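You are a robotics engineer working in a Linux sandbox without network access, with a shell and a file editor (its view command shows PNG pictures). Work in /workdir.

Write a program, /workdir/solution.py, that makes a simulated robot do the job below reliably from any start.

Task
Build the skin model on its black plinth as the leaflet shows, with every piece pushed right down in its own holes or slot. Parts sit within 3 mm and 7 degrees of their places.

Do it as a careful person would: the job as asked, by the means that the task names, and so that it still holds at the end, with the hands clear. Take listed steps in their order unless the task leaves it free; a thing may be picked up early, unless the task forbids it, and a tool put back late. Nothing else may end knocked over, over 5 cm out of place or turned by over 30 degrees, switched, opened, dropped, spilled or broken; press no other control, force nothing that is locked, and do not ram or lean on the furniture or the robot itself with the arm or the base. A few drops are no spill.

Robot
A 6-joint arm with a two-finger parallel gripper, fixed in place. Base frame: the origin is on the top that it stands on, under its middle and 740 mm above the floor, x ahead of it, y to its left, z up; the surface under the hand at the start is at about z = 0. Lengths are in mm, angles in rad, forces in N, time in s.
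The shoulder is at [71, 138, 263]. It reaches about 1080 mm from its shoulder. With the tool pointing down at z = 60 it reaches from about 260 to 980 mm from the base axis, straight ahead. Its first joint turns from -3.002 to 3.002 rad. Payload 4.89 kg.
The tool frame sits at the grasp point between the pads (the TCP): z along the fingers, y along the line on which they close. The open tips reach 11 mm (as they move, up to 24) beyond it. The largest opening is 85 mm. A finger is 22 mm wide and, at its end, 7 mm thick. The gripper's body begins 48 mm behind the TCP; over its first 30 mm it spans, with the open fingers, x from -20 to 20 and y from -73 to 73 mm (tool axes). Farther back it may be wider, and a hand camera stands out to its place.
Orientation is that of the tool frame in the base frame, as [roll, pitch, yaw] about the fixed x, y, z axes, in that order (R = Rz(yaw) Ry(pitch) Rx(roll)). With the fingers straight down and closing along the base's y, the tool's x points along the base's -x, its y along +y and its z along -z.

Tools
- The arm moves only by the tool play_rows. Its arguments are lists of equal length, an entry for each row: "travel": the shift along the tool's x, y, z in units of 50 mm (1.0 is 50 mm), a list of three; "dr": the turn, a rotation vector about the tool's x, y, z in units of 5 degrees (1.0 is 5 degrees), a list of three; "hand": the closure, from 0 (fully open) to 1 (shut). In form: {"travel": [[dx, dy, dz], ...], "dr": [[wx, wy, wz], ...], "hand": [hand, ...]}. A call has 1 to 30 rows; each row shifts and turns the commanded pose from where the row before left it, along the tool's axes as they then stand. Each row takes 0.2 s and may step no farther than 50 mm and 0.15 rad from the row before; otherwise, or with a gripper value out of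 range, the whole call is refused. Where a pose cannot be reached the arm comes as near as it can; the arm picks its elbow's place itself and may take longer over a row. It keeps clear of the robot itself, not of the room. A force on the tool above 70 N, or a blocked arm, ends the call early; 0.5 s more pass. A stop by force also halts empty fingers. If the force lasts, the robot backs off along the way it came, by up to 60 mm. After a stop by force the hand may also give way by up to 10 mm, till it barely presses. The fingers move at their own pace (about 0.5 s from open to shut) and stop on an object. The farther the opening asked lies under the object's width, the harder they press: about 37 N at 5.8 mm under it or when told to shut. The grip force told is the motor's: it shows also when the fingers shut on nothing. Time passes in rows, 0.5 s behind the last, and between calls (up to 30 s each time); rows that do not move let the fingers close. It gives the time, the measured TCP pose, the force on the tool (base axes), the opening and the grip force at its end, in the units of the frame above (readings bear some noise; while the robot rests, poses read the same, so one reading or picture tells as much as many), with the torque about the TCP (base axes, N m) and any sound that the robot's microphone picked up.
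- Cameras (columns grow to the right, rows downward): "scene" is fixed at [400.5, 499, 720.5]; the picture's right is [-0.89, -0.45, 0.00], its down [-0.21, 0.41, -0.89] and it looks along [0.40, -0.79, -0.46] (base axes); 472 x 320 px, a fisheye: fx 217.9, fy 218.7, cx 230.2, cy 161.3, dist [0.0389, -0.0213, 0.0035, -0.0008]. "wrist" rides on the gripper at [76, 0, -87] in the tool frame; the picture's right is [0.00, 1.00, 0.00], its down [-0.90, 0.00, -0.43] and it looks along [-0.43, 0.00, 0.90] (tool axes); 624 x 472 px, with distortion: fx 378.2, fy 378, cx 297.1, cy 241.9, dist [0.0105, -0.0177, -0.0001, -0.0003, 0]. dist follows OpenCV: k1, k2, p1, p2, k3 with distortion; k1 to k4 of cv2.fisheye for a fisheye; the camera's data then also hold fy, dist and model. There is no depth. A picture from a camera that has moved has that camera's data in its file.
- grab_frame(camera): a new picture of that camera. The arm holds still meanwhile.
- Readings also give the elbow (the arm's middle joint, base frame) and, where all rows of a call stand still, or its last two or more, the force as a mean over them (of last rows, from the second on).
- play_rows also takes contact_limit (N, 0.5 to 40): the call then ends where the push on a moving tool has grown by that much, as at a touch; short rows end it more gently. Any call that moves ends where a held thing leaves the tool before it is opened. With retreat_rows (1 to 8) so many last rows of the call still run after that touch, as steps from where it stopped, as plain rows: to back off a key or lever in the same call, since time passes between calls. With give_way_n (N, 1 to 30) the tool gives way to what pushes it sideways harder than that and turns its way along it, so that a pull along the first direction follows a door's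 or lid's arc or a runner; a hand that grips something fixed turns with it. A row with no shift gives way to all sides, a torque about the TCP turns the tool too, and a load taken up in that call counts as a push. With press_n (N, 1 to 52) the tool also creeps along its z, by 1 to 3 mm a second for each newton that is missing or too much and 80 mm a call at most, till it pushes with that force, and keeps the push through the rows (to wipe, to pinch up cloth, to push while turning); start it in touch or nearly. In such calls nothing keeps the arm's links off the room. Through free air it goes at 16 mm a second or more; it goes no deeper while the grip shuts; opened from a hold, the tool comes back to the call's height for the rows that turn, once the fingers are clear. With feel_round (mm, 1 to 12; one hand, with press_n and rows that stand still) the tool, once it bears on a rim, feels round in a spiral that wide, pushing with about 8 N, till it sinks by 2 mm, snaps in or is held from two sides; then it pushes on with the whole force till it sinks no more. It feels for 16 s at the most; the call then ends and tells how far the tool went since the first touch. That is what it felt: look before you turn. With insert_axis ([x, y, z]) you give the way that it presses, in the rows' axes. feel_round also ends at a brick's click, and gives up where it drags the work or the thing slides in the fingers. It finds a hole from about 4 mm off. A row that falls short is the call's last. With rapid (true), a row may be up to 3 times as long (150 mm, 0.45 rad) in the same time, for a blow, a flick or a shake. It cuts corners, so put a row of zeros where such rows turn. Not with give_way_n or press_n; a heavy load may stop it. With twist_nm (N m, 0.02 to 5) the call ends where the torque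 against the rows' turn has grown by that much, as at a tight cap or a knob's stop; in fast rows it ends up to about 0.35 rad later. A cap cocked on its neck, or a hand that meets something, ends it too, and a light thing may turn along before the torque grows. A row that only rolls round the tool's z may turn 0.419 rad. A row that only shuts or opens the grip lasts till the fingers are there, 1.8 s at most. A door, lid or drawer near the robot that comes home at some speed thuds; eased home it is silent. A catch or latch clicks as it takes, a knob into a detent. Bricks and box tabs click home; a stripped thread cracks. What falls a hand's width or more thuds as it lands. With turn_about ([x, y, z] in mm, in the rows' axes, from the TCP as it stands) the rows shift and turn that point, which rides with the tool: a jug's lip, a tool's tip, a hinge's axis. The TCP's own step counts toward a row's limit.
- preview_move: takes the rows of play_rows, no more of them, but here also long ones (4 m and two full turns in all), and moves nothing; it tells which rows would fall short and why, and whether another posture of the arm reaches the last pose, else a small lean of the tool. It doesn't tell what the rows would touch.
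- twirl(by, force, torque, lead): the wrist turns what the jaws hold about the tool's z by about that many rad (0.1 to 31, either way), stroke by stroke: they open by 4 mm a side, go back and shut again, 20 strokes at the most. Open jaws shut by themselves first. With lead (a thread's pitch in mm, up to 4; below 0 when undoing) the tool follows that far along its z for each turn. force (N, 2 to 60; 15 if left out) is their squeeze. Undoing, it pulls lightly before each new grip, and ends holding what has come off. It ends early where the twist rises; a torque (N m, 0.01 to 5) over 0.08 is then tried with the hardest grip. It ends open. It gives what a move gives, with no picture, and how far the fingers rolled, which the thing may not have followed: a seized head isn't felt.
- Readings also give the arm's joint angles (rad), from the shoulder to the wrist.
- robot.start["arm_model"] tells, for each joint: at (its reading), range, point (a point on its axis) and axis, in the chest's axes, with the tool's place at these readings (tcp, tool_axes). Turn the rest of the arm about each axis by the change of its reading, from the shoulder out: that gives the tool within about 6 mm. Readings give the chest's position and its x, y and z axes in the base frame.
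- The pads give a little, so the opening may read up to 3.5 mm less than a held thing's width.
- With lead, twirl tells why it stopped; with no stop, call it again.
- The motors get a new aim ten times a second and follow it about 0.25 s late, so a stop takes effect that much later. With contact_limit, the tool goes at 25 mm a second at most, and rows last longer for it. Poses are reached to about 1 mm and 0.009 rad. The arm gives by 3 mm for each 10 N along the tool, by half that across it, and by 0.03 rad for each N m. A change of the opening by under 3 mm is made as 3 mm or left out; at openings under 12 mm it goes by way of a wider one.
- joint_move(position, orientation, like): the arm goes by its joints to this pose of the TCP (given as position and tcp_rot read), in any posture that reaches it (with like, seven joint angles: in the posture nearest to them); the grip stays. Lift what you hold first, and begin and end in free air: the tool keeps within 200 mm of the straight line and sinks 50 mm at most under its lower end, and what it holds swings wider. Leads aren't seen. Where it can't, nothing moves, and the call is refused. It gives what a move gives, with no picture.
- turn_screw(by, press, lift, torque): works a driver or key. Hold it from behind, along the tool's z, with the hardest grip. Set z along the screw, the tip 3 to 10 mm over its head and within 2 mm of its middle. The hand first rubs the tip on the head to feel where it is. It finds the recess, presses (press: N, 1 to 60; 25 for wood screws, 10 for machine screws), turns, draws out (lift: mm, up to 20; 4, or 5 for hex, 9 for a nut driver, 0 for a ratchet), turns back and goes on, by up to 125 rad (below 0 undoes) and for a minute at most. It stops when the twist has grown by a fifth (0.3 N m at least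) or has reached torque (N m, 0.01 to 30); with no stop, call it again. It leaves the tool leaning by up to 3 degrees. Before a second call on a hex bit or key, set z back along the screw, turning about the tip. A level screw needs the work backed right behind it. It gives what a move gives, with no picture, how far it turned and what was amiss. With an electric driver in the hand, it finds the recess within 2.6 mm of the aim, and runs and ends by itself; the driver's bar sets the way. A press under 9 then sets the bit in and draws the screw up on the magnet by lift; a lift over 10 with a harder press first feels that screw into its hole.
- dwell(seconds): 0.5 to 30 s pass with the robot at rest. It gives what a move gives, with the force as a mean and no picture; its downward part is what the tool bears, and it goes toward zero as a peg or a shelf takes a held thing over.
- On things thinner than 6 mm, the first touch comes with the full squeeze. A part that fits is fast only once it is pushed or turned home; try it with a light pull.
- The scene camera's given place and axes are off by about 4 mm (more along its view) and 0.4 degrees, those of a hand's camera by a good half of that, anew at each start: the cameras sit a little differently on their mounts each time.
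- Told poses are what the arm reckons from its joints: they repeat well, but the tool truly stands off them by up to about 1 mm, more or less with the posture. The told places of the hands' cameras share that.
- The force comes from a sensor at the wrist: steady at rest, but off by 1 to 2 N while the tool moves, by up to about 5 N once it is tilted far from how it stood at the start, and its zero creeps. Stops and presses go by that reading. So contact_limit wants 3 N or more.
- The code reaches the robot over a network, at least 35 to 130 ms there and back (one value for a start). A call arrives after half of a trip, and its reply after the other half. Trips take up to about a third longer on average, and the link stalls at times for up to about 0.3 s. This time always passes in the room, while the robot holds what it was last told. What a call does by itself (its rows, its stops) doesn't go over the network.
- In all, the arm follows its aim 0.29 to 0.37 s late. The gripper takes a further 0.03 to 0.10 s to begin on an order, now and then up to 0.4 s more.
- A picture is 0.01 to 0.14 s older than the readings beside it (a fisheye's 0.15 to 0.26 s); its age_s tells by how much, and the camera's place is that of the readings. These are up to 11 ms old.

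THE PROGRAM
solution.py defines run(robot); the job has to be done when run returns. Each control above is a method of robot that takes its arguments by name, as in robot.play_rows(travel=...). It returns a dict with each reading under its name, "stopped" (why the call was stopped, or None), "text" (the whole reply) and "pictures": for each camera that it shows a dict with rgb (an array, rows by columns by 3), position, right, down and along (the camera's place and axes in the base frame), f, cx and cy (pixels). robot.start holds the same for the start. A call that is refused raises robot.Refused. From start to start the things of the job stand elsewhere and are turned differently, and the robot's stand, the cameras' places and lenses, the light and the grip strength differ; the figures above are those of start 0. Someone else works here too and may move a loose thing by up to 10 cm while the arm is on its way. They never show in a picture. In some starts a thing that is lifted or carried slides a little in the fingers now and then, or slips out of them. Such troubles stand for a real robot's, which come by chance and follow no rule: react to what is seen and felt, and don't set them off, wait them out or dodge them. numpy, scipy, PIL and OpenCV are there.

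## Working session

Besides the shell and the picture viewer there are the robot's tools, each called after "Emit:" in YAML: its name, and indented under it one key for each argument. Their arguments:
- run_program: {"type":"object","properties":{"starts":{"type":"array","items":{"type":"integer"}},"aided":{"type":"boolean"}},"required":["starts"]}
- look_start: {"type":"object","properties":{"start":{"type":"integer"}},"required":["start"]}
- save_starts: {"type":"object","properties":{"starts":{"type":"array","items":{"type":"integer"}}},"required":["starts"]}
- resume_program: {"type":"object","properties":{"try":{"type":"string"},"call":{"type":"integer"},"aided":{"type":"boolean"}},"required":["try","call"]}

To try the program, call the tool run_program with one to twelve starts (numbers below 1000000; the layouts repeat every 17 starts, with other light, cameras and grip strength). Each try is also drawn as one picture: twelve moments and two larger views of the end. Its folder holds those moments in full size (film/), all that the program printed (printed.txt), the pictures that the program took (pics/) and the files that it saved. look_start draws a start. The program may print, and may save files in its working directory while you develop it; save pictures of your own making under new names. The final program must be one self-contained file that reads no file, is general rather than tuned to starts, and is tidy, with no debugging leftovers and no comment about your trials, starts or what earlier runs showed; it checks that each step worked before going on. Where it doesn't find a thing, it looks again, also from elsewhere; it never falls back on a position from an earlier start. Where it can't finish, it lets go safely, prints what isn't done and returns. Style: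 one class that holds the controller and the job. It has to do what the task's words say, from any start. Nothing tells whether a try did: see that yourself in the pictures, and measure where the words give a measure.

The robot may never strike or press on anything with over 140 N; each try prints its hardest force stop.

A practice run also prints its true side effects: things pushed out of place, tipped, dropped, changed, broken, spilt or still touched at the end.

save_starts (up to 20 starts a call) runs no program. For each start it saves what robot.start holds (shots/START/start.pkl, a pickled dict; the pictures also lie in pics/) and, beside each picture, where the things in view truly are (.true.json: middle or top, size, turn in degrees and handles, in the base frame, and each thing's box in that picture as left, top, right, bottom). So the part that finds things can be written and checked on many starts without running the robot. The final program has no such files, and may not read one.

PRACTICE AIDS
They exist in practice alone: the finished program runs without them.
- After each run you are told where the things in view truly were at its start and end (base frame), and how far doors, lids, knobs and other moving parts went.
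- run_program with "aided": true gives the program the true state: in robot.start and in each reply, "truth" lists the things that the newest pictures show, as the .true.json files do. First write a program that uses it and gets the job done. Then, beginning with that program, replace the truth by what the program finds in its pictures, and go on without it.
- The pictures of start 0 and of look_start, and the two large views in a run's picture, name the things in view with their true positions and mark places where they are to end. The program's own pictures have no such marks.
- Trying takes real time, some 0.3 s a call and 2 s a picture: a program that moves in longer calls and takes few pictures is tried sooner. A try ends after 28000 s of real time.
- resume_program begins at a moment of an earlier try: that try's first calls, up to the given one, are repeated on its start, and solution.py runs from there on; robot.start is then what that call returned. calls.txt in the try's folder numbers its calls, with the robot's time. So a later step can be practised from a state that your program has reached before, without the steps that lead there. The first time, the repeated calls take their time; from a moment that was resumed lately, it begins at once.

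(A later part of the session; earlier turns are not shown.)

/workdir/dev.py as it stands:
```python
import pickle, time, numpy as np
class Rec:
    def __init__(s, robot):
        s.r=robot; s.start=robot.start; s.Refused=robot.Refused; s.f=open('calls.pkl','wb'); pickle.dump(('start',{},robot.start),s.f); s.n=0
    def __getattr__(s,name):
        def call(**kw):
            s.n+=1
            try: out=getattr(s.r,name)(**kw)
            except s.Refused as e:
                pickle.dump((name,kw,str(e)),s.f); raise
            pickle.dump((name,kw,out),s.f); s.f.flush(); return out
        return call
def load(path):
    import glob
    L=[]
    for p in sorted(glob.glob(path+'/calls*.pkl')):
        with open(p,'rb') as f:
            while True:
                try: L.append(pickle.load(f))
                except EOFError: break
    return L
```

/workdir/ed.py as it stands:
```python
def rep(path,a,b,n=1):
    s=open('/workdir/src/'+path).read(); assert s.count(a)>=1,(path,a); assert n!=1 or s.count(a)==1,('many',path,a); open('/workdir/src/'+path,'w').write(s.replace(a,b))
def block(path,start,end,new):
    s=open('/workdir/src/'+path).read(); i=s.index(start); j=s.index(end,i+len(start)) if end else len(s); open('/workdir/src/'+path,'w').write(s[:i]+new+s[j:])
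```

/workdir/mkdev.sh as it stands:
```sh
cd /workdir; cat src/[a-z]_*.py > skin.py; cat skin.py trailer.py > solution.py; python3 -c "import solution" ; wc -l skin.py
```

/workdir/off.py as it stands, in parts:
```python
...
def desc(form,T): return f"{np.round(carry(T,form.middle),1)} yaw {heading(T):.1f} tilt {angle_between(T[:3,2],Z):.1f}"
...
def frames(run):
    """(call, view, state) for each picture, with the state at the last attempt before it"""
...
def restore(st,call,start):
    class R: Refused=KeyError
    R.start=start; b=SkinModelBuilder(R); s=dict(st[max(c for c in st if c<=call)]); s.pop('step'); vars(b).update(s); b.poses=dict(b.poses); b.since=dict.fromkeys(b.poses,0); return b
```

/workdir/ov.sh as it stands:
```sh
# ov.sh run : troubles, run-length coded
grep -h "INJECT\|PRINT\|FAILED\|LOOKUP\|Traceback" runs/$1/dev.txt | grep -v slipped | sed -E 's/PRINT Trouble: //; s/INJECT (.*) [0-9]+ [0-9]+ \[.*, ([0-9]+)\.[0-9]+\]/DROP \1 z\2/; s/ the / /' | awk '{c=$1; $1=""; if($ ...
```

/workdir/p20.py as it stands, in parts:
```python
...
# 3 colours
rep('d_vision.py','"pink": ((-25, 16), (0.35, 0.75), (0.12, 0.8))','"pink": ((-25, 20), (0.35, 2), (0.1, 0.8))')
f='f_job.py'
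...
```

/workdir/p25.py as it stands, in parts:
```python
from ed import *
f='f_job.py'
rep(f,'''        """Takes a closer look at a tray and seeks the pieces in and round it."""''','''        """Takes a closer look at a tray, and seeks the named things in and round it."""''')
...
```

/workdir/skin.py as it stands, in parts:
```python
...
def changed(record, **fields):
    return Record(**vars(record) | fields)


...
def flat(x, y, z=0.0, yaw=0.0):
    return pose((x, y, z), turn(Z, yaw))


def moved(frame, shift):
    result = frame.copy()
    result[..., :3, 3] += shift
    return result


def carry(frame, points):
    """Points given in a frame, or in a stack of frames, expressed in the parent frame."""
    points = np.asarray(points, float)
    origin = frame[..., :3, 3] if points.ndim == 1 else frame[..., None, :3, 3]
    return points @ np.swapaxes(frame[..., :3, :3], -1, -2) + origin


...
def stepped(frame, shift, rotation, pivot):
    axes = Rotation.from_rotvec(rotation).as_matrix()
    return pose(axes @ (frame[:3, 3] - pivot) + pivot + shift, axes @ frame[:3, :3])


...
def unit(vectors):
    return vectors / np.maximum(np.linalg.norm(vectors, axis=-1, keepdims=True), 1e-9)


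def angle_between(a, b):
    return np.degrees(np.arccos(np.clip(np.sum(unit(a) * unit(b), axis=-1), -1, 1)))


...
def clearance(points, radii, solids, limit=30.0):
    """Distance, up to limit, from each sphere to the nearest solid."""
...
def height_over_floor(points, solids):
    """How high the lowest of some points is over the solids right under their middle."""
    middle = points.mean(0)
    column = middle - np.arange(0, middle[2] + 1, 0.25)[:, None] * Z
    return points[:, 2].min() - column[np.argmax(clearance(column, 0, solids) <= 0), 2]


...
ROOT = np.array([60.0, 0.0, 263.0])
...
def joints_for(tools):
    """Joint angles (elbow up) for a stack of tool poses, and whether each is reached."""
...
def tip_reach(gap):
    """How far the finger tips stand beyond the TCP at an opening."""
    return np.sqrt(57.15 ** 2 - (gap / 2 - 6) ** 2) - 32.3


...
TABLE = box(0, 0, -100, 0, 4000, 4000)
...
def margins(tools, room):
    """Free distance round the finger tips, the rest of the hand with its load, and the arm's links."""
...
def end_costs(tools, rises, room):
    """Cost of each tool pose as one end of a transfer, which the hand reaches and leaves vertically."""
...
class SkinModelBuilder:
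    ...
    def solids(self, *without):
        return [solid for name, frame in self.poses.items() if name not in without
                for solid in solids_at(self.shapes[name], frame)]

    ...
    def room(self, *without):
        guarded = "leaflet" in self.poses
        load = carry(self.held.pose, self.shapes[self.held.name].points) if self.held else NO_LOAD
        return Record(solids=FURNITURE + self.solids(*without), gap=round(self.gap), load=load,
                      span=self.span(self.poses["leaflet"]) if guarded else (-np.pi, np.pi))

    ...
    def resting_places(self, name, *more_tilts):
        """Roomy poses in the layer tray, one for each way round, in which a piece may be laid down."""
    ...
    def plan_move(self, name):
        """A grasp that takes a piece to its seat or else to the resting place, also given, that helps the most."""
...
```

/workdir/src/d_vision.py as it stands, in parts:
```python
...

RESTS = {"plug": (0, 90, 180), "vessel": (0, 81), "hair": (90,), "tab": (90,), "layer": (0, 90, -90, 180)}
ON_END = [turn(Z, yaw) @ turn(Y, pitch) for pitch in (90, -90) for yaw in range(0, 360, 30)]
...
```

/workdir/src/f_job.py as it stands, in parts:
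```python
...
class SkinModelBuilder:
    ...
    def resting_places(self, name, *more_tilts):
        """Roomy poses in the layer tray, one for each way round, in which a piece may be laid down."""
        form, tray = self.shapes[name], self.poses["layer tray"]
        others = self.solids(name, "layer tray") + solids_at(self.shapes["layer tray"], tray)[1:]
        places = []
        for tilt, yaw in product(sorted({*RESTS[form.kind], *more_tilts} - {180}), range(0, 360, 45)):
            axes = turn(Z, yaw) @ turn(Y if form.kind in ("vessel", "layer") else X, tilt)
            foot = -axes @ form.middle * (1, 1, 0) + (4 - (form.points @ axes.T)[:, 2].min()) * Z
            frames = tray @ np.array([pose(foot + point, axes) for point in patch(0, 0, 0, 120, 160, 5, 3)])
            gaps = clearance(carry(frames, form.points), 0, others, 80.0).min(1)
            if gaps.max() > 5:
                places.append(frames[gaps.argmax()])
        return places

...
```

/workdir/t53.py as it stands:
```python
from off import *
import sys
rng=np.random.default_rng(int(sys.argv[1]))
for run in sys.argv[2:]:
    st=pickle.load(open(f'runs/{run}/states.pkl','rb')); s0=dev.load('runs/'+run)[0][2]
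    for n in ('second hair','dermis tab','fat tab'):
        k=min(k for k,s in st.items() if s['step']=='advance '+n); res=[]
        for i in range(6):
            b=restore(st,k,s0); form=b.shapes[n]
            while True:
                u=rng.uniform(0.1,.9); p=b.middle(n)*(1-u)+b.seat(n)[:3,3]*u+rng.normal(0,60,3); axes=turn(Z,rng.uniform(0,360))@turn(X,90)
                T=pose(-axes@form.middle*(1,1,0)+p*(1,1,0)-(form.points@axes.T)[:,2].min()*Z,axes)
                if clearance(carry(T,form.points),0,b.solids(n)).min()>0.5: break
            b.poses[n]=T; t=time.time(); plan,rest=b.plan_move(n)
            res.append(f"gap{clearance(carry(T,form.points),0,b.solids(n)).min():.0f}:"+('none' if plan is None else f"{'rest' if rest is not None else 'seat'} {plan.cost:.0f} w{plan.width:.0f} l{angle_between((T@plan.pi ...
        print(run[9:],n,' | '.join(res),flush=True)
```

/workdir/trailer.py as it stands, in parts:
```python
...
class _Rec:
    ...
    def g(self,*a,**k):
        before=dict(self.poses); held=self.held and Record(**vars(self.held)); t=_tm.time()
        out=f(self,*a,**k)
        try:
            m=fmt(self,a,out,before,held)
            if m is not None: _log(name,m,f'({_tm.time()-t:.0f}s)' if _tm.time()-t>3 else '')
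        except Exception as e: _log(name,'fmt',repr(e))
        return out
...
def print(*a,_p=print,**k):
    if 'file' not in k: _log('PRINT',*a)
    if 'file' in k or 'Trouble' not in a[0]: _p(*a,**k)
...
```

View /workdir/v/a.png

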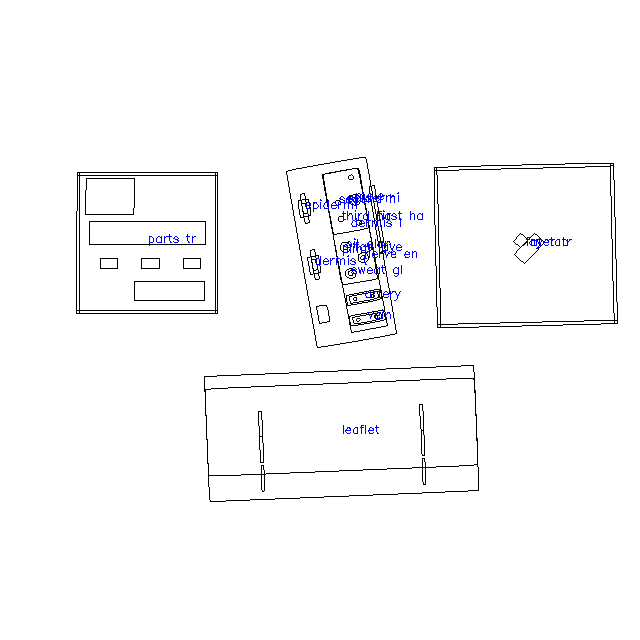

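```bash
cd /workdir && python3 - <<'E'
from ed import *
rep('d_vision.py','"tab": (90,), "layer"','"tab": (0, 90), "layer"')
E
sh mkdev.sh; cat > t55.py <<'E'
from off import *
for run,n,calls in (('024_start56','fat tab',(945,966,999)),):
  st=pickle.load(open(f'runs/{run}/states.pkl','rb')); s0=dev.load('runs/'+run)[0][2]
  for c in calls:
    b=restore(st,c,s0); form=b.shapes[n]; T0=b.poses[n]
    T=T0
    if c not in (945,):
        ax=T0[:3,1]*np.sign(T0[2,1]); T=stepped(T0,0,unit(np.cross(ax,Z))*np.radians(angle_between(ax,Z)),carry(T0,form.middle)); T=moved(T,-height_over_floor(carry(T,form.points),[TABLE]+b.solids(n))*Z)
    for i in range(4):
        b.poses[n]=T; t=time.time(); plan,rest=b.plan_move(n)
        print(run,c,i,desc(form,T),'none' if plan is None else f"{'rest' if rest is not None else 'seat'} {plan.cost:.0f} w{plan.width:.0f} l{angle_between((T@plan.pick)[:3,2],-Z):.0f}",round(time.time()-t))
        if rest is None: break
        T=rest
E
python3 t55.py; python3 t53.py 1 020_start44 020_start49 024_start61
```

```text
1721 skin.py
024_start56 945 0 [ 339.6 -358.1   26.6] yaw 71.1 tilt 106.8 rest 7 w46 l17 2
024_start56 945 1 [ 416.5 -721.2    5.9] yaw 136.4 tilt 90.0 rest 6 w46 l0 2
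024_start56 945 2 [ 416.5 -721.2    5.9] yaw 136.4 tilt 90.0 rest 6 w46 l0 2
024_start56 945 3 [ 416.5 -721.2    5.9] yaw 136.4 tilt 90.0 rest 6 w46 l0 2
024_start56 966 0 [ 341.9 -355.2    2.8] yaw 72.2 tilt 90.0 rest 14 w36 l10 3
024_start56 966 1 [ 416.5 -721.2    5.9] yaw -133.6 tilt 90.0 rest 6 w46 l0 2
024_start56 966 2 [ 416.5 -721.2    5.9] yaw -43.6 tilt 90.0 rest 6 w46 l0 2
024_start56 966 3 [ 416.5 -721.2    5.9] yaw -43.6 tilt 90.0 rest 6 w46 l0 2
024_start56 999 0 [ 416.8 -721.5    5.9] yaw -43.5 tilt 90.0 rest 6 w46 l0 2
024_start56 999 1 [ 416.5 -721.2    5.9] yaw -43.6 tilt 90.0 rest 6 w46 l0 2
024_start56 999 2 [ 416.5 -721.2    5.9] yaw -43.6 tilt 90.0 rest 6 w46 l0 2
024_start56 999 3 [ 416.5 -721.2    5.9] yaw -43.6 tilt 90.0 rest 6 w46 l0 2
44 second hair gap30:seat 17 w8 l30 0s | gap16:seat 17 w8 l60 0s | gap8:seat 18 w8 l30 0s | gap5:none 6s | gap3:seat 19 w8 l30 0s | gap2:seat 17 w8 l60 0s
44 dermis tab gap18:seat 12 w46 l30 0s | gap5:rest 14 w36 l0 2s | gap16:seat 11 w46 l30 0s | gap1:rest 13 w36 l0 2s | gap15:seat 11 w46 l30 0s | gap10:seat 11 w46 l30 0s
44 fat tab gap10:rest 6 w46 l0 3s | gap8:seat 11 w46 l30 0s | gap13:seat 11 w46 l30 0s | gap24:seat 11 w46 l30 0s | gap2:rest 13 w36 l0 2s | gap24:seat 12 w46 l30 0s
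49 second hair gap4:none 5s | gap8:none 7s | gap1:rest 15 w8 l15 5s | gap2:none 6s | gap22:rest 15 w8 l0 5s | gap3:none 4s
49 dermis tab gap26:rest 11 w46 l30 2s | gap3:rest 10 w46 l10 3s | gap30:rest 11 w46 l40 2s | gap9:rest 11 w46 l40 2s | gap24:rest 11 w46 l30 2s | gap24:rest 12 w46 l40 2s
49 fat tab gap3:rest 11 w46 l30 2s | gap3:rest 18 w46 l20 2s | gap30:rest 11 w46 l30 2s | gap15:rest 6 w46 l0 2s | gap12:rest 8 w46 l20 2s | gap30:rest 11 w46 l40 2s
61 second hair gap30:seat 17 w8 l30 0s | gap16:seat 20 w8 l30 0s | gap9:seat 17 w8 l45 0s | gap24:seat 15 w8 l60 0s | gap1:seat 18 w8 l30 0s | gap1:seat 18 w8 l30 0s
61 dermis tab gap14:seat 28 w46 l20 0s | gap21:seat 11 w46 l30 0s | gap14:seat 11 w46 l30 0s | gap19:seat 11 w46 l30 0s | gap22:seat 12 w46 l30 0s | gap23:seat 14 w46 l20 0s
61 fat tab gap17:seat 11 w46 l30 0s | gap9:rest 13 w36 l0 2s | gap21:seat 13 w46 l40 0s | gap11:seat 11 w46 l30 0s | gap14:rest 14 w36 l10 2s | gap1:seat 12 w46 l30 0s
```

```bash
cd /workdir && cat > t62.py <<'E'
from off import *
run,n,c='024_start56','fat tab',999
st=pickle.load(open(f'runs/{run}/states.pkl','rb')); s0=dev.load('runs/'+run)[0][2]
b=restore(st,c,s0); form=b.shapes[n]; g=b.grasps[n]; room=changed(b.room(n),gap=52); W=np.r_[g.widths,g.widths]
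G=np.vstack([g.tools,flat(0,0,0,180)@g.tools]); tilt=np.round(np.degrees(np.arctan2(G[:,1,2],-G[:,2,2]))).astype(int)
for T in b.resting_places(n):
    c=end_costs(T@G,(0,20,60),room); print(desc(form,T),sorted(set(tilt[np.isfinite(c)&(W==46)].tolist())))
T=b.resting_places(n)[0]
k=(np.abs(tilt)==50)&(W==46); tools=(T@G)[k]; print(margins(tools,room).round(1)[:,::12]); print(joints_for(tools)[0][::12].round(2))
E
python3 t62.py
```

```text
[ 416.6 -721.2   20.9] yaw 91.4 tilt 0.0 [-20, -10, 0, 10, 20, 30, 40, 50]
[ 416.6 -721.2   20.9] yaw 136.4 tilt 0.0 [-50, -40, -30, -20, -10, 0, 10, 20, 30, 40]
[ 416.6 -721.2   20.9] yaw -178.6 tilt 0.0 [-20, -10, 0, 10, 20, 30]
[ 416.6 -721.2   20.9] yaw -133.6 tilt 0.0 [-20, -10, 0, 10, 20]
[ 416.6 -721.2   20.9] yaw -88.6 tilt 0.0 [-50, -40, -30, -20, -10, 0, 10, 20]
[ 416.6 -721.2   20.9] yaw -43.6 tilt 0.0 [-40, -30, -20, -10, 0, 10, 20, 30, 40, 50]
[ 416.6 -721.2   20.9] yaw 1.4 tilt 0.0 [-30, -20, -10, 0, 10, 20]
[ 416.6 -721.2   20.9] yaw 46.4 tilt 0.0 [-20, -10, 0, 10, 20]
[ 416.5 -721.2    5.9] yaw 91.4 tilt 90.0 [-90, -80, -70, -60, -50]
[ 416.5 -721.2    5.9] yaw 136.4 tilt 90.0 [-90, -80, -70, -60, -50]
[ 416.5 -721.2    5.9] yaw -178.6 tilt 90.0 [-90, -80, -70, -60]
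[ 416.5 -721.2    5.9] yaw -133.6 tilt 90.0 [-90, -80, -70]
[ 416.5 -721.2    5.9] yaw -88.6 tilt 90.0 [-90, -80, -70]
[ 416.5 -721.2    5.9] yaw -43.6 tilt 90.0 [-90, -80, -70, -60, -50]
[ 416.5 -721.2    5.9] yaw 1.4 tilt 90.0 [-90, -80, -70]
[ 416.5 -721.2    5.9] yaw 46.4 tilt 90.0 [-90, -80, -70]
[[ 16.   16.   16.   14.8  11.   16.   16.   -inf  12.9]
 [ 20.   17.1  12.   20.   20.   19.8  14.5  -inf  20. ]
 [ 30.   30.   30.  -46.2 -47.2 -42.7 -41.8  -inf  30. ]]
[[-1.06  1.46  0.25  1.2   2.31  2.26]
 [-1.06  1.44  0.3   1.24  2.32  2.26]
 [-1.07  1.43  0.34  1.27  2.32  2.25]
 [-1.55  1.03  1.37  2.4   0.7   1.57]
 [-1.54  1.04  1.36  2.41  0.7   1.58]
 [-1.54  1.01  1.37  2.39  0.7  -1.56]
 [-1.53  1.02  1.36  2.4   0.7  -1.55]
 [-1.05  1.51  0.16  1.16  2.31 -0.87]
 [-1.06  1.49  0.23  1.21  2.31 -0.88]]
```

```bash
cd /workdir && cat >> t62.py <<'E'
P=b.resting_places(n); N=len(g.tools)
C=[end_costs(T@G,(0,20,60),room) for T in P]
for i in (8,9,13):
    print(i,[round(float((C[i].reshape(2,N).min(0)+C[j].reshape(2,N).min(0)+g.costs)[g.widths==46].min()),1) for j in range(8)], [round(float(C[i][(np.abs(tilt)==50)&(W==46)].min()),1)])
k=np.isfinite(C[9])&(np.abs(tilt)==50)&(W==46); print(np.nonzero(k)[0], (G[k][:,:3,3]+G[k][:,:3,2]*tip_reach(46)).round(1), G[k][:,:3,0].round(1))
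print(margins(P[1]@G[k],room))
E
python3 t62.py | tail -22
```

```text
 [-1.54  1.04  1.36  2.41  0.7   1.58]
 [-1.54  1.01  1.37  2.39  0.7  -1.56]
 [-1.53  1.02  1.36  2.4   0.7  -1.55]
 [-1.05  1.51  0.16  1.16  2.31 -0.87]
 [-1.06  1.49  0.23  1.21  2.31 -0.88]]
8 [inf, inf, inf, inf, inf, inf, inf, inf] [1.4]
9 [inf, inf, inf, inf, inf, inf, inf, inf] [2.4]
13 [inf, inf, inf, inf, inf, inf, inf, inf] [1.7]
[383 386 389 626 629 632] [[ 0.   5.5 25.1]
 [ 0.   4.4 24.1]
 [ 0.   3.2 23.2]
 [ 0.   5.5 25.1]
 [ 0.   4.4 24.1]
 [ 0.   3.2 23.2]] [[-0.  -0.6  0.8]
 [-0.  -0.6  0.8]
 [-0.  -0.6  0.8]
 [ 0.   0.6 -0.8]
 [ 0.   0.6 -0.8]
 [ 0.   0.6 -0.8]]
[[16.   16.   15.81 16.   16.   15.81]
 [20.   20.   20.   12.12 11.45 10.8 ]
 [-4.22 -2.5  -0.87 -4.22 -2.5  -0.87]]
```

```bash
cd /workdir && python3 - <<'E'
from ed import *
rep('f_job.py','''            gaps = clearance(carry(frames, form.points), 0, others, 80.0).min(1)
            if gaps.max() > 5:
                places.append(frames[gaps.argmax()])
''','''            gaps = clearance(carry(frames, form.points), 0, others, 60.0).min(1)
            stretch = np.abs(np.linalg.norm(carry(frames, form.middle) - ROOT, axis=1) - 600)
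            if gaps.max() > 5:
                places.append(frames[np.argmax(np.where(gaps > 5, gaps - stretch / 10, -np.inf))])
''')
rep('f_job.py','"""Roomy poses in the layer tray, one','"""Roomy, handy poses in the layer tray, one')
E
sh mkdev.sh; python3 t55.py; python3 t53.py 1 020_start49
```

```text
1722 skin.py
024_start56 945 0 [ 339.6 -358.1   26.6] yaw 71.1 tilt 106.8 rest 7 w46 l17 2
024_start56 945 1 [ 376.6 -722.2    5.9] yaw 136.4 tilt 90.0 rest 13 w46 l40 2
024_start56 945 2 [ 376.6 -722.2   20.9] yaw 91.4 tilt 0.0 seat 2 w46 l0 0
024_start56 966 0 [ 341.9 -355.2    2.8] yaw 72.2 tilt 90.0 rest 14 w36 l10 3
024_start56 966 1 [ 416.5 -721.2    5.9] yaw -133.6 tilt 90.0 rest 6 w46 l0 3
024_start56 966 2 [ 415.1 -661.2    5.8] yaw -43.6 tilt 90.0 rest 11 w46 l40 2
024_start56 966 3 [ 376.6 -722.2   20.9] yaw 91.4 tilt 0.0 seat 2 w46 l10 0
024_start56 999 0 [ 416.8 -721.5    5.9] yaw -43.5 tilt 90.0 rest 11 w46 l40 2
024_start56 999 1 [ 376.6 -722.2   20.9] yaw 91.4 tilt 0.0 seat 2 w46 l10 0
49 second hair gap11:rest 17 w8 l0 5s | gap7:rest 15 w8 l0 5s | gap10:none 5s | gap11:seat 15 w8 l60 0s | gap4:none 6s | gap6:none 6s
49 dermis tab gap6:rest 13 w46 l50 3s | gap9:none 3s | gap19:rest 11 w46 l30 2s | gap13:rest 7 w46 l0 2s | gap16:rest 14 w36 l10 3s | gap27:rest 6 w46 l0 2s
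49 fat tab gap26:rest 12 w46 l30 2s | gap11:rest 14 w36 l10 3s | gap1:rest 11 w46 l40 2s | gap19:rest 12 w46 l20 2s | gap30:rest 10 w46 l0 3s | gap8:rest 6 w46 l0 3s
```

Emit:
run_program:
  starts: [1003,1004,1005,1006,1007,1008,1009,1010]
  aided: false

```text
start 1003: the program ran to its end; ended at 1970 s after 995 calls; force stops 2, the hardest at 102 N; side effects: none; picture: runs/025_start1003/film.png
truly, at the start (base frame, mm): skin model plinth middle [616.0, 31.0, 50.0], turned -48.0 degrees; fat layer middle [300.0, -180.0, 19.0], turned 45.0 degrees; dermis layer middle [359.0, -238.0, 24.0], turned 45.0 degrees; epidermis layer middle [418.0, -297.0, 11.0], turned 45.0 degrees; model artery middle [780.0, 288.0, 19.0], turned -14.0 degrees; model vein middle [859.0, 248.0, 17.0], turned -52.0 degrees; model sweat gland middle [821.0, 104.0, 23.0], turned -175.0 degrees; model mole middle [750.0, 88.0, 17.0], turned 66.0 degrees; model oil gland middle [834.0, 187.0, 24.0], turned -90.0 degrees; model nerve ending middle [718.0, 295.0, 20.0], turned 41.0 degrees; model hair middle [668.0, 180.0, 57.0], turned 45.0 degrees; model hair middle [693.0, 205.0, 57.0], turned 45.0 degrees; model hair middle [718.0, 230.0, 57.0], turned 45.0 degrees; epidermis name tab middle [745.0, 196.0, 22.0], turned 45.0 degrees; dermis name tab middle [791.0, 242.0, 22.0], turned 45.0 degrees; fat name tab middle [699.0, 150.0, 22.0], turned 45.0 degrees
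truly, at the end (base frame, mm): skin model plinth middle [608.0, 25.0, 50.0], turned -44.0 degrees; fat layer middle [621.0, 40.0, 33.0], turned -43.0 degrees; dermis layer middle [594.0, 65.0, 68.0], turned -43.0 degrees; epidermis layer middle [565.0, 93.0, 95.0], turned -43.0 degrees; model artery middle [676.0, -12.0, 51.0], turned -43.0 degrees; model vein middle [700.0, -34.0, 51.0], turned 136.0 degrees; model sweat gland middle [639.0, 7.0, 95.0], turned -135.0 degrees; model mole middle [576.0, 103.0, 103.0], turned -74.0 degrees; model oil gland middle [608.0, 36.0, 94.0], turned -57.0 degrees; model nerve ending middle [639.0, 39.0, 96.0], turned 118.0 degrees; model hair middle [557.0, 85.0, 101.0], turned -132.0 degrees; model hair middle [537.0, 103.0, 101.0], turned -130.0 degrees; model hair middle [576.0, 66.0, 101.0], turned 92.0 degrees; epidermis name tab middle [533.0, 61.0, 28.0], turned 136.0 degrees; dermis name tab middle [795.0, 235.0, 22.0], turned 45.0 degrees; fat name tab middle [703.0, 143.0, 22.0], turned 45.0 degrees
Not done: epidermis tab, dermis tab, fat tab.

start 1004: the program ran to its end; ended at 1101 s after 595 calls; force stops 0; side effects: none; picture: runs/025_start1004/film.png
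truly, at the start (base frame, mm): skin model plinth middle [532.0, 10.0, 50.0], turned 127.0 degrees; fat layer middle [268.0, -128.0, 19.0], turned 41.0 degrees; dermis layer middle [322.0, -190.0, 24.0], turned 41.0 degrees; epidermis layer middle [377.0, -253.0, 11.0], turned 41.0 degrees; model artery middle [815.0, 190.0, 21.0], turned 45.0 degrees; model vein middle [853.0, 319.0, 15.0], turned 24.0 degrees; model sweat gland middle [774.0, 119.0, 23.0], turned -13.0 degrees; model mole middle [784.0, 158.0, 17.0], turned 92.0 degrees; model oil gland middle [660.0, 331.0, 8.0], turned -135.0 degrees; model nerve ending middle [747.0, 343.0, 24.0], turned -141.0 degrees; model hair middle [633.0, 216.0, 57.0], turned 45.0 degrees; model hair middle [658.0, 240.0, 57.0], turned 45.0 degrees; model hair middle [682.0, 265.0, 57.0], turned 45.0 degrees; epidermis name tab middle [709.0, 231.0, 22.0], turned 45.0 degrees; dermis name tab middle [755.0, 277.0, 22.0], turned 45.0 degrees; fat name tab middle [663.0, 185.0, 22.0], turned 45.0 degrees
truly, at the end (base frame, mm): skin model plinth middle [532.0, 10.0, 50.0], turned 127.0 degrees; fat layer middle [515.0, -2.0, 33.0], turned 127.0 degrees; dermis layer middle [539.0, -32.0, 68.0], turned 127.0 degrees; epidermis layer middle [563.0, -64.0, 95.0], turned 127.0 degrees; model artery middle [470.0, 58.0, 51.0], turned 127.0 degrees; model vein middle [450.0, 85.0, 51.0], turned 127.0 degrees; model sweat gland middle [505.0, 33.0, 95.0], turned -171.0 degrees; model mole middle [551.0, -73.0, 103.0], turned -173.0 degrees; model oil gland middle [530.0, -1.0, 94.0], turned -23.0 degrees; model nerve ending middle [499.0, 2.0, 96.0], turned -177.0 degrees; model hair middle [557.0, -36.0, 101.0], turned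 -158.0 degrees; model hair middle [588.0, -79.0, 101.0], turned -113.0 degrees; model hair middle [573.0, -57.0, 101.0], turned -173.0 degrees; epidermis name tab middle [614.0, -26.0, 36.0], turned 127.0 degrees; dermis name tab middle [560.0, 46.0, 36.0], turned -53.0 degrees; fat name tab middle [514.0, 109.0, 36.0], turned -53.0 degrees
The skin model is built.

start 1005: the program ran to its end; ended at 978 s after 546 calls; force stops 0; side effects: none; picture: runs/025_start1005/film.png
truly, at the start (base frame, mm): skin model plinth middle [611.0, 13.0, 50.0], turned 82.0 degrees; fat layer middle [747.0, -271.0, 19.0], turned 135.0 degrees; dermis layer middle [806.0, -212.0, 24.0], turned 135.0 degrees; epidermis layer middle [865.0, -154.0, 11.0], turned 135.0 degrees; model artery middle [308.0, 344.0, 15.0], turned -65.0 degrees; model vein middle [433.0, 283.0, 21.0], turned 4.0 degrees; model sweat gland middle [460.0, 213.0, 23.0], turned 57.0 degrees; model mole middle [499.0, 193.0, 17.0], turned 38.0 degrees; model oil gland middle [196.0, 251.0, 18.0], turned 19.0 degrees; model nerve ending middle [268.0, 187.0, 24.0], turned -44.0 degrees; model hair middle [376.0, 96.0, 57.0], turned 133.0 degrees; model hair middle [352.0, 122.0, 57.0], turned 133.0 degrees; model hair middle [328.0, 147.0, 57.0], turned 133.0 degrees; epidermis name tab middle [363.0, 173.0, 22.0], turned 133.0 degrees; dermis name tab middle [319.0, 221.0, 22.0], turned 133.0 degrees; fat name tab middle [407.0, 125.0, 22.0], turned 133.0 degrees
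truly, at the end (base frame, mm): skin model plinth middle [611.0, 13.0, 50.0], turned 82.0 degrees; fat layer middle [592.0, 16.0, 33.0], turned 82.0 degrees; dermis layer middle [587.0, -22.0, 68.0], turned 82.0 degrees; epidermis layer middle [581.0, -61.0, 95.0], turned 82.0 degrees; model artery middle [602.0, 90.0, 51.0], turned -98.0 degrees; model vein middle [607.0, 122.0, 51.0], turned 82.0 degrees; model sweat gland middle [609.0, 48.0, 95.0], turned -11.0 degrees; model mole middle [566.0, -59.0, 103.0], turned 60.0 degrees; model oil gland middle [603.0, 7.0, 94.0], turned -170.0 degrees; model nerve ending middle [582.0, 31.0, 96.0], turned -142.0 degrees; model hair middle [593.0, -63.0, 101.0], turned -174.0 degrees; model hair middle [589.0, -90.0, 101.0], turned -173.0 degrees; model hair middle [597.0, -37.0, 101.0], turned 158.0 degrees; epidermis name tab middle [645.0, -71.0, 36.0], turned 82.0 degrees; dermis name tab middle [658.0, 18.0, 36.0], turned 82.0 degrees; fat name tab middle [668.0, 96.0, 36.0], turned 82.0 degrees
The skin model is built.

start 1006: the program ran to its end; ended at 1053 s after 566 calls; force stops 0; side effects: none; picture: runs/025_start1006/film.png
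truly, at the start (base frame, mm): skin model plinth middle [561.0, -4.0, 50.0], turned 132.0 degrees; fat layer middle [342.0, -121.0, 19.0], turned 46.0 degrees; dermis layer middle [402.0, -178.0, 24.0], turned 46.0 degrees; epidermis layer middle [502.0, -186.0, 11.0], turned 35.0 degrees; model artery middle [805.0, 325.0, 6.0], turned -166.0 degrees; model vein middle [883.0, 287.0, 15.0], turned -119.0 degrees; model sweat gland middle [820.0, 103.0, 23.0], turned -32.0 degrees; model mole middle [766.0, 81.0, 17.0], turned 119.0 degrees; model oil gland middle [822.0, 183.0, 24.0], turned 147.0 degrees; model nerve ending middle [921.0, 229.0, 20.0], turned -170.0 degrees; model hair middle [662.0, 184.0, 57.0], turned 44.0 degrees; model hair middle [687.0, 208.0, 57.0], turned 44.0 degrees; model hair middle [712.0, 233.0, 57.0], turned 44.0 degrees; epidermis name tab middle [739.0, 198.0, 22.0], turned 44.0 degrees; dermis name tab middle [785.0, 243.0, 22.0], turned 44.0 degrees; fat name tab middle [692.0, 153.0, 22.0], turned 44.0 degrees
truly, at the end (base frame, mm): skin model plinth middle [561.0, -4.0, 50.0], turned 132.0 degrees; fat layer middle [546.0, -18.0, 33.0], turned 132.0 degrees; dermis layer middle [571.0, -45.0, 68.0], turned 132.0 degrees; epidermis layer middle [598.0, -76.0, 95.0], turned 131.0 degrees; model artery middle [496.0, 38.0, 51.0], turned 132.0 degrees; model vein middle [474.0, 63.0, 51.0], turned 132.0 degrees; model sweat gland middle [532.0, 17.0, 95.0], turned -50.0 degrees; model mole middle [587.0, -85.0, 103.0], turned -6.0 degrees; model oil gland middle [560.0, -15.0, 94.0], turned -168.0 degrees; model nerve ending middle [529.0, -15.0, 96.0], turned 102.0 degrees; model hair middle [589.0, -47.0, 101.0],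 turned -153.0 degrees; model hair middle [625.0, -88.0, 101.0], turned -154.0 degrees; model hair middle [608.0, -67.0, 101.0], turned -93.0 degrees; epidermis name tab middle [646.0, -32.0, 36.0], turned 132.0 degrees; dermis name tab middle [586.0, 34.0, 36.0], turned -48.0 degrees; fat name tab middle [534.0, 93.0, 36.0], turned -48.0 degrees
The skin model is built.

start 1007: the program ran to its end; ended at 1108 s after 582 calls; force stops 0; side effects: none; picture: runs/025_start1007/film.png
truly, at the start (base frame, mm): skin model plinth middle [560.0, -39.0, 50.0], turned 122.0 degrees; fat layer middle [293.0, -188.0, 19.0], turned 48.0 degrees; dermis layer middle [355.0, -244.0, 24.0], turned 48.0 degrees; epidermis layer middle [417.0, -299.0, 11.0], turned 48.0 degrees; epidermis name tab middle [745.0, 196.0, 22.0], turned 45.0 degrees; fat name tab middle [699.0, 150.0, 22.0], turned 45.0 degrees; layer tray middle [355.0, -244.0, 7.0], turned 48.0 degrees; skin model leaflet middle [427.0, 246.0, 133.0], turned 44.0 degrees
truly, at the end (base frame, mm): skin model plinth middle [560.0, -40.0, 50.0], turned 122.0 degrees; fat layer middle [542.0, -51.0, 33.0], turned 122.0 degrees; dermis layer middle [563.0, -82.0, 68.0], turned 121.0 degrees; epidermis layer middle [584.0, -116.0, 95.0], turned 122.0 degrees; model artery middle [503.0, 13.0, 51.0], turned 122.0 degrees; model vein middle [485.0, 40.0, 51.0], turned -58.0 degrees; model sweat gland middle [536.0, -14.0, 95.0], turned -103.0 degrees; model mole middle [572.0, -124.0, 103.0], turned 81.0 degrees; model oil gland middle [557.0, -50.0, 94.0], turned -22.0 degrees; model nerve ending middle [527.0, -45.0, 96.0], turned 171.0 degrees; model hair middle [608.0, -134.0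, 101.0], turned 61.0 degrees; model hair middle [595.0, -110.0, 101.0], turned 121.0 degrees; model hair middle [581.0, -87.0, 101.0], turned 62.0 degrees; epidermis name tab middle [639.0, -82.0, 36.0], turned 121.0 degrees; dermis name tab middle [592.0, -6.0, 36.0], turned -58.0 degrees; fat name tab middle [550.0, 60.0, 36.0], turned -59.0 degrees
The skin model is built.

start 1008: the program ran to its end; ended at 999 s after 535 calls; force stops 0; side effects: none; picture: runs/025_start1008/film.png
truly, at the start (base frame, mm): skin model plinth middle [407.0, -438.0, 50.0], turned -170.0 degrees; fat layer middle [333.0, -723.0, 19.0], turned 91.0 degrees; dermis layer middle [416.0, -721.0, 24.0], turned 91.0 degrees; epidermis layer middle [499.0, -719.0, 11.0], turned 91.0 degrees; model artery middle [474.0, -104.0, 21.0], turned -12.0 degrees; model vein middle [442.0, 26.0, 15.0], turned 70.0 degrees; model sweat gland middle [518.0, -209.0, 23.0], turned 139.0 degrees; epidermis name tab middle [388.0, -135.0, 22.0], turned 90.0 degrees; dermis name tab middle [388.0, -70.0, 22.0], turned 90.0 degrees; fat name tab middle [388.0, -200.0, 22.0], turned 90.0 degrees; model parts tray middle [420.0, -130.0, 18.0], turned 90.0 degrees
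truly, at the end (base frame, mm): skin model plinth middle [407.0, -437.0, 50.0], turned -170.0 degrees; fat layer middle [411.0, -456.0, 33.0], turned -171.0 degrees; dermis layer middle [448.0, -450.0, 68.0], turned -171.0 degrees; epidermis layer middle [487.0, -444.0, 95.0], turned -170.0 degrees; model artery middle [336.0, -469.0, 51.0], turned -170.0 degrees; model vein middle [304.0, -474.0, 51.0], turned 9.0 degrees; model sweat gland middle [374.0, -451.0, 95.0], turned 60.0 degrees; model mole middle [489.0, -459.0, 103.0], turned -85.0 degrees; model oil gland middle [416.0, -444.0, 94.0], turned -169.0 degrees; model nerve ending middle [399.0, -471.0, 96.0], turned -20.0 degrees; model hair middle [459.0, -436.0, 101.0], turned -80.0 degrees; model hair middle [486.0, -432.0, 101.0], turned -6.0 degrees; model hair middle [512.0, -427.0, 101.0], turned 174.0 degrees; epidermis name tab middle [476.0, -380.0, 36.0], turned -170.0 degrees; dermis name tab middle [388.0, -395.0, 36.0], turned -170.0 degrees; fat name tab middle [310.0, -408.0, 36.0], turned 10.0 degrees
The skin model is built.

start 1009: the program ran to its end; ended at 1331 s after 663 calls; force stops 0; side effects: none; picture: runs/025_start1009/film.png
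truly, at the start (base frame, mm): skin model plinth middle [567.0, 5.0, 50.0], turned 166.0 degrees; fat layer middle [305.0, -171.0, 19.0], turned 43.0 degrees; dermis layer middle [362.0, -232.0, 24.0], turned 43.0 degrees; epidermis layer middle [402.0, -314.0, 11.0], turned -138.0 degrees; model artery middle [761.0, 292.0, 19.0], turned -138.0 degrees; model vein middle [896.0, 181.0, 19.0], turned -150.0 degrees; model sweat gland middle [779.0, 98.0, 23.0], turned 14.0 degrees; model mole middle [691.0, 133.0, 16.0], turned -59.0 degrees; model oil gland middle [687.0, 326.0, 8.0], turned -143.0 degrees; model nerve ending middle [877.0, 275.0, 20.0], turned -23.0 degrees; model hair middle [658.0, 188.0, 57.0], turned 42.0 degrees; model hair middle [683.0, 211.0, 57.0], turned 42.0 degrees; model hair middle [709.0, 235.0, 57.0], turned 42.0 degrees; epidermis name tab middle [735.0, 200.0, 22.0], turned 42.0 degrees; dermis name tab middle [783.0, 244.0, 22.0], turned 42.0 degrees; fat name tab middle [686.0, 156.0, 22.0], turned 42.0 degrees
truly, at the end (base frame, mm): skin model plinth middle [570.0, -1.0, 50.0], turned 160.0 degrees; fat layer middle [563.0, -19.0, 33.0], turned 159.0 degrees; dermis layer middle [599.0, -32.0, 68.0], turned 159.0 degrees; epidermis layer middle [636.0, -46.0, 95.0], turned 160.0 degrees; model artery middle [494.0, 8.0, 51.0], turned -21.0 degrees; model vein middle [463.0, 20.0, 51.0], turned -21.0 degrees; model sweat gland middle [535.0, 5.0, 95.0], turned -34.0 degrees; model mole middle [631.0, -60.0, 103.0], turned -99.0 degrees; model oil gland middle [575.0, -10.0, 94.0], turned 126.0 degrees; model nerve ending middle [547.0, -25.0, 96.0], turned -89.0 degrees; model hair middle [641.0, -35.0, 101.0], turned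 176.0 degrees; model hair middle [666.0, -45.0, 101.0], turned -78.0 degrees; model hair middle [615.0, -25.0, 101.0], turned 100.0 degrees; epidermis name tab middle [658.0, 14.0, 36.0], turned -20.0 degrees; dermis name tab middle [574.0, 46.0, 36.0], turned 160.0 degrees; fat name tab middle [501.0, 73.0, 36.0], turned 159.0 degrees
The skin model is built.

start 1010: the program ran to its end; ended at 1101 s after 562 calls; force stops 0; side effects: none; picture: runs/025_start1010/film.png
truly, at the start (base frame, mm): skin model plinth middle [528.0, -39.0, 50.0], turned 135.0 degrees; fat layer middle [297.0, -185.0, 19.0], turned 46.0 degrees; dermis layer middle [357.0, -243.0, 24.0], turned 46.0 degrees; epidermis layer middle [416.0, -301.0, 11.0], turned 46.0 degrees; model artery middle [736.0, 319.0, 15.0], turned -57.0 degrees; model vein middle [932.0, 255.0, 15.0], turned 162.0 degrees; model sweat gland middle [776.0, 77.0, 12.0], turned -130.0 degrees; model mole middle [832.0, 109.0, 17.0], turned -41.0 degrees; model oil gland middle [783.0, 287.0, 22.0], turned 85.0 degrees; model nerve ending middle [810.0, 162.0, 26.0], turned -118.0 degrees; model hair middle [668.0, 180.0, 57.0], turned 45.0 degrees; model hair middle [693.0, 205.0, 57.0], turned 45.0 degrees; model hair middle [718.0, 230.0, 57.0], turned 45.0 degrees; epidermis name tab middle [745.0, 196.0, 22.0], turned 45.0 degrees; dermis name tab middle [791.0, 242.0, 22.0], turned 45.0 degrees; fat name tab middle [699.0, 150.0, 22.0], turned 45.0 degrees
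truly, at the end (base frame, mm): skin model plinth middle [526.0, -37.0, 50.0], turned 135.0 degrees; fat layer middle [513.0, -51.0, 33.0], turned 134.0 degrees; dermis layer middle [539.0, -78.0, 68.0], turned 134.0 degrees; epidermis layer middle [567.0, -107.0, 95.0], turned 134.0 degrees; model artery middle [461.0, 2.0, 51.0], turned -46.0 degrees; model vein middle [438.0, 26.0, 51.0], turned -46.0 degrees; model sweat gland middle [497.0, -18.0, 95.0], turned -168.0 degrees; model mole middle [556.0, -116.0, 103.0], turned -87.0 degrees; model oil gland middle [526.0, -48.0, 94.0], turned -124.0 degrees; model nerve ending middle [495.0, -50.0, 96.0], turned 151.0 degrees; model hair middle [576.0, -98.0, 101.0], turned -77.0 degrees; model hair middle [595.0, -117.0, 101.0], turned 90.0 degrees; model hair middle [557.0, -79.0, 101.0], turned 59.0 degrees; epidermis name tab middle [614.0, -61.0, 36.0], turned -45.0 degrees; dermis name tab middle [550.0, 3.0, 36.0], turned 135.0 degrees; fat name tab middle [494.0, 58.0, 36.0], turned -45.0 degrees
The skin model is built.
```

```bash
cd /workdir && for s in 1003 1004 1005 1006 1007 1008 1009 1010; do echo "$s: $(sh ov.sh 025_start$s 900) $(grep -c slipped runs/025_start$s/dev.txt)"; done; grep -n "rows" runs/025_start1003/dev.txt | grep -v press_n | cut -c1-200 | head -30
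```

```text
1003: [281] fingers missed the fat layer.; [353] fat layer does not go into its place.; [910] epidermis tab does not lie as it seemed to. x9; [966] epidermis tab could not be put in.; [995] PRINT Not done: epidermis tab, dermis tab, fat tab. 1
1004: [595] PRINT The skin model is built. 0
1005: [546] PRINT The skin model is built. 0
1006: [566] PRINT The skin model is built. 0
1007: [582] PRINT The skin model is built. 0
1008: [305] sweat gland does not lie as it seemed to.; [535] PRINT The skin model is built. 0
1009: [381] first hair does not lie as it seemed to.; [663] PRINT The skin model is built. 0
1010: [158] artery does not lie as it seemed to.; [562] PRINT The skin model is built. 0
43:[80]    rows {'contact_limit': 14.0} z 103.1 F [0.7, -0.7, -2.0] gap 55.9 | row 13: the force on the tool changed b [ -0.7  -0.7 -39. ]
55:[99]    rows {'contact_limit': 14.0} z 132.7 F [0.0, -0.2, -2.3] gap 55.9 | row 6: the force on the tool changed by [ 0.5 -0.6 -9.3]
82:[220]    rows {} z 288.9 F [-0.4, 0.3, -0.5] gap 72.3 | row 16: the force on the tool passed it [-279.   254.6    4.2]
83:[221]    rows {} z 264.3 F [-1.1, 0.9, 0.8] gap 0.0 | row 7: the force on the tool passed its [ -1.1  -1.3 -24.6]
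97:[261]    rows {'contact_limit': 3.5} z 93.0 F [-0.4, -0.3, 0.9] gap 55.9 | row 4: the force on the tool changed by [ 0.1  0.4 -6. ]
103:[273]    rows {'contact_limit': 5.0} z 115.8 F [-0.1, 0.2, 0.4] gap 72.0 | row 7: the arm was blocked (forearm on  [ 2.7  0.2 -3.7]
123:[310]    rows {'contact_limit': 14.0} z 125.8 F [0.9, -1.2, -1.8] gap 55.9 | row 5: the force on the tool changed by [ 0.1 -0.5 -6.8]
135:[330]    rows {'contact_limit': 14.0} z 127.4 F [0.1, -0.7, -2.1] gap 55.9 | row 5: the force on the tool changed by [ 0.7 -0.8 -5.9]
147:[347]    rows {'contact_limit': 14.0} z 127.5 F [0.7, -1.2, -1.5] gap 55.9 | row 4: the force on the tool changed by [ 0.2  0.2 -4.9]
155:[359]    rows {'contact_limit': 3.5} z 110.3 F [0.4, -1.2, -1.0] gap 55.9 | row 2: the force on the tool changed by [ 0.   0.1 -0.4]
197:[451]    rows {'contact_limit': 5.0} z 26.8 F [0.0, -0.4, 0.8] gap 61.6 | row 8: the force on the tool changed by [  0.4   0.2 -29.5]
206:[462]    rows {'contact_limit': 14.0} z 120.8 F [-0.4, -0.5, 1.3] gap 55.9 | row 5: the force on the tool changed by [ 0.  -0.7 -7.3]
227:[504]    rows {'contact_limit': 6.0} z 74.4 F [1.2, -2.0, 2.6] gap 54.1 | row 3: the force on the tool changed by [ 0.1 -0.3 -3.8]
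246:[535]    rows {'contact_limit': 6.0} z 83.9 F [0.6, -1.3, 0.5] gap 54.1 | row 4: the force on the tool changed by [ 0.3 -0.2 -6. ]
267:[577]    rows {'contact_limit': 6.0} z 133.6 F [0.5, -0.9, 1.4] gap 16.9 | row 4: the force on the tool changed by [ 0.3 -0.1 -6.2]
288:[621]    rows {'contact_limit': 6.0} z 115.9 F [0.0, 0.0, 1.4] gap 16.4 | row 5: the force on the tool changed by [ -0.2   0.  -15.3]
306:[664]    rows {'contact_limit': 3.5} z 32.6 F [-0.3, 0.6, 1.5] gap 16.9 | row 4: the force on the tool changed by [ 0.1 -0.3 -9.4]
320:[687]    rows {'contact_limit': 6.0} z 112.0 F [0.5, -2.2, 2.9] gap 16.9 | row 5: the force on the tool changed by [  0.4  -0.3 -15.8]
343:[737]    rows {'contact_limit': 6.0} z 116.3 F [0.5, -1.8, 3.3] gap 16.4 | row 4: the force on the tool changed by [ 0.2 -0.2 -4.2]
383:[820]    rows {'contact_limit': 6.0} z 130.5 F [0.3, -0.6, 1.5] gap 8.1 | row 16: the force on the tool changed b [  0.   -0.1 -59.6]
401:[850]    rows {'contact_limit': 6.0} z 186.7 F [0.0, -0.1, 1.8] gap 8.1 | row 4: the force on the tool changed by [ 0.5  0.  -6.4]
410:[863]    rows {'contact_limit': 6.0} z 184.2 F [-0.4, -0.8, 1.3] gap 8.1 | row 5: the force on the tool changed by [-0.5 -0.1 -7.8]
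429:[897]    rows {'contact_limit': 6.0} z 67.4 F [-0.3, -0.5, 0.8] gap 46.3 | row 4: the force on the tool changed by [-0.2  0.2 -5.1]
485:[995] END real 2390 cpu 132 {'play_rows': 2039, 'grab_frame': 167} robot 1970.1 02:26:26
```

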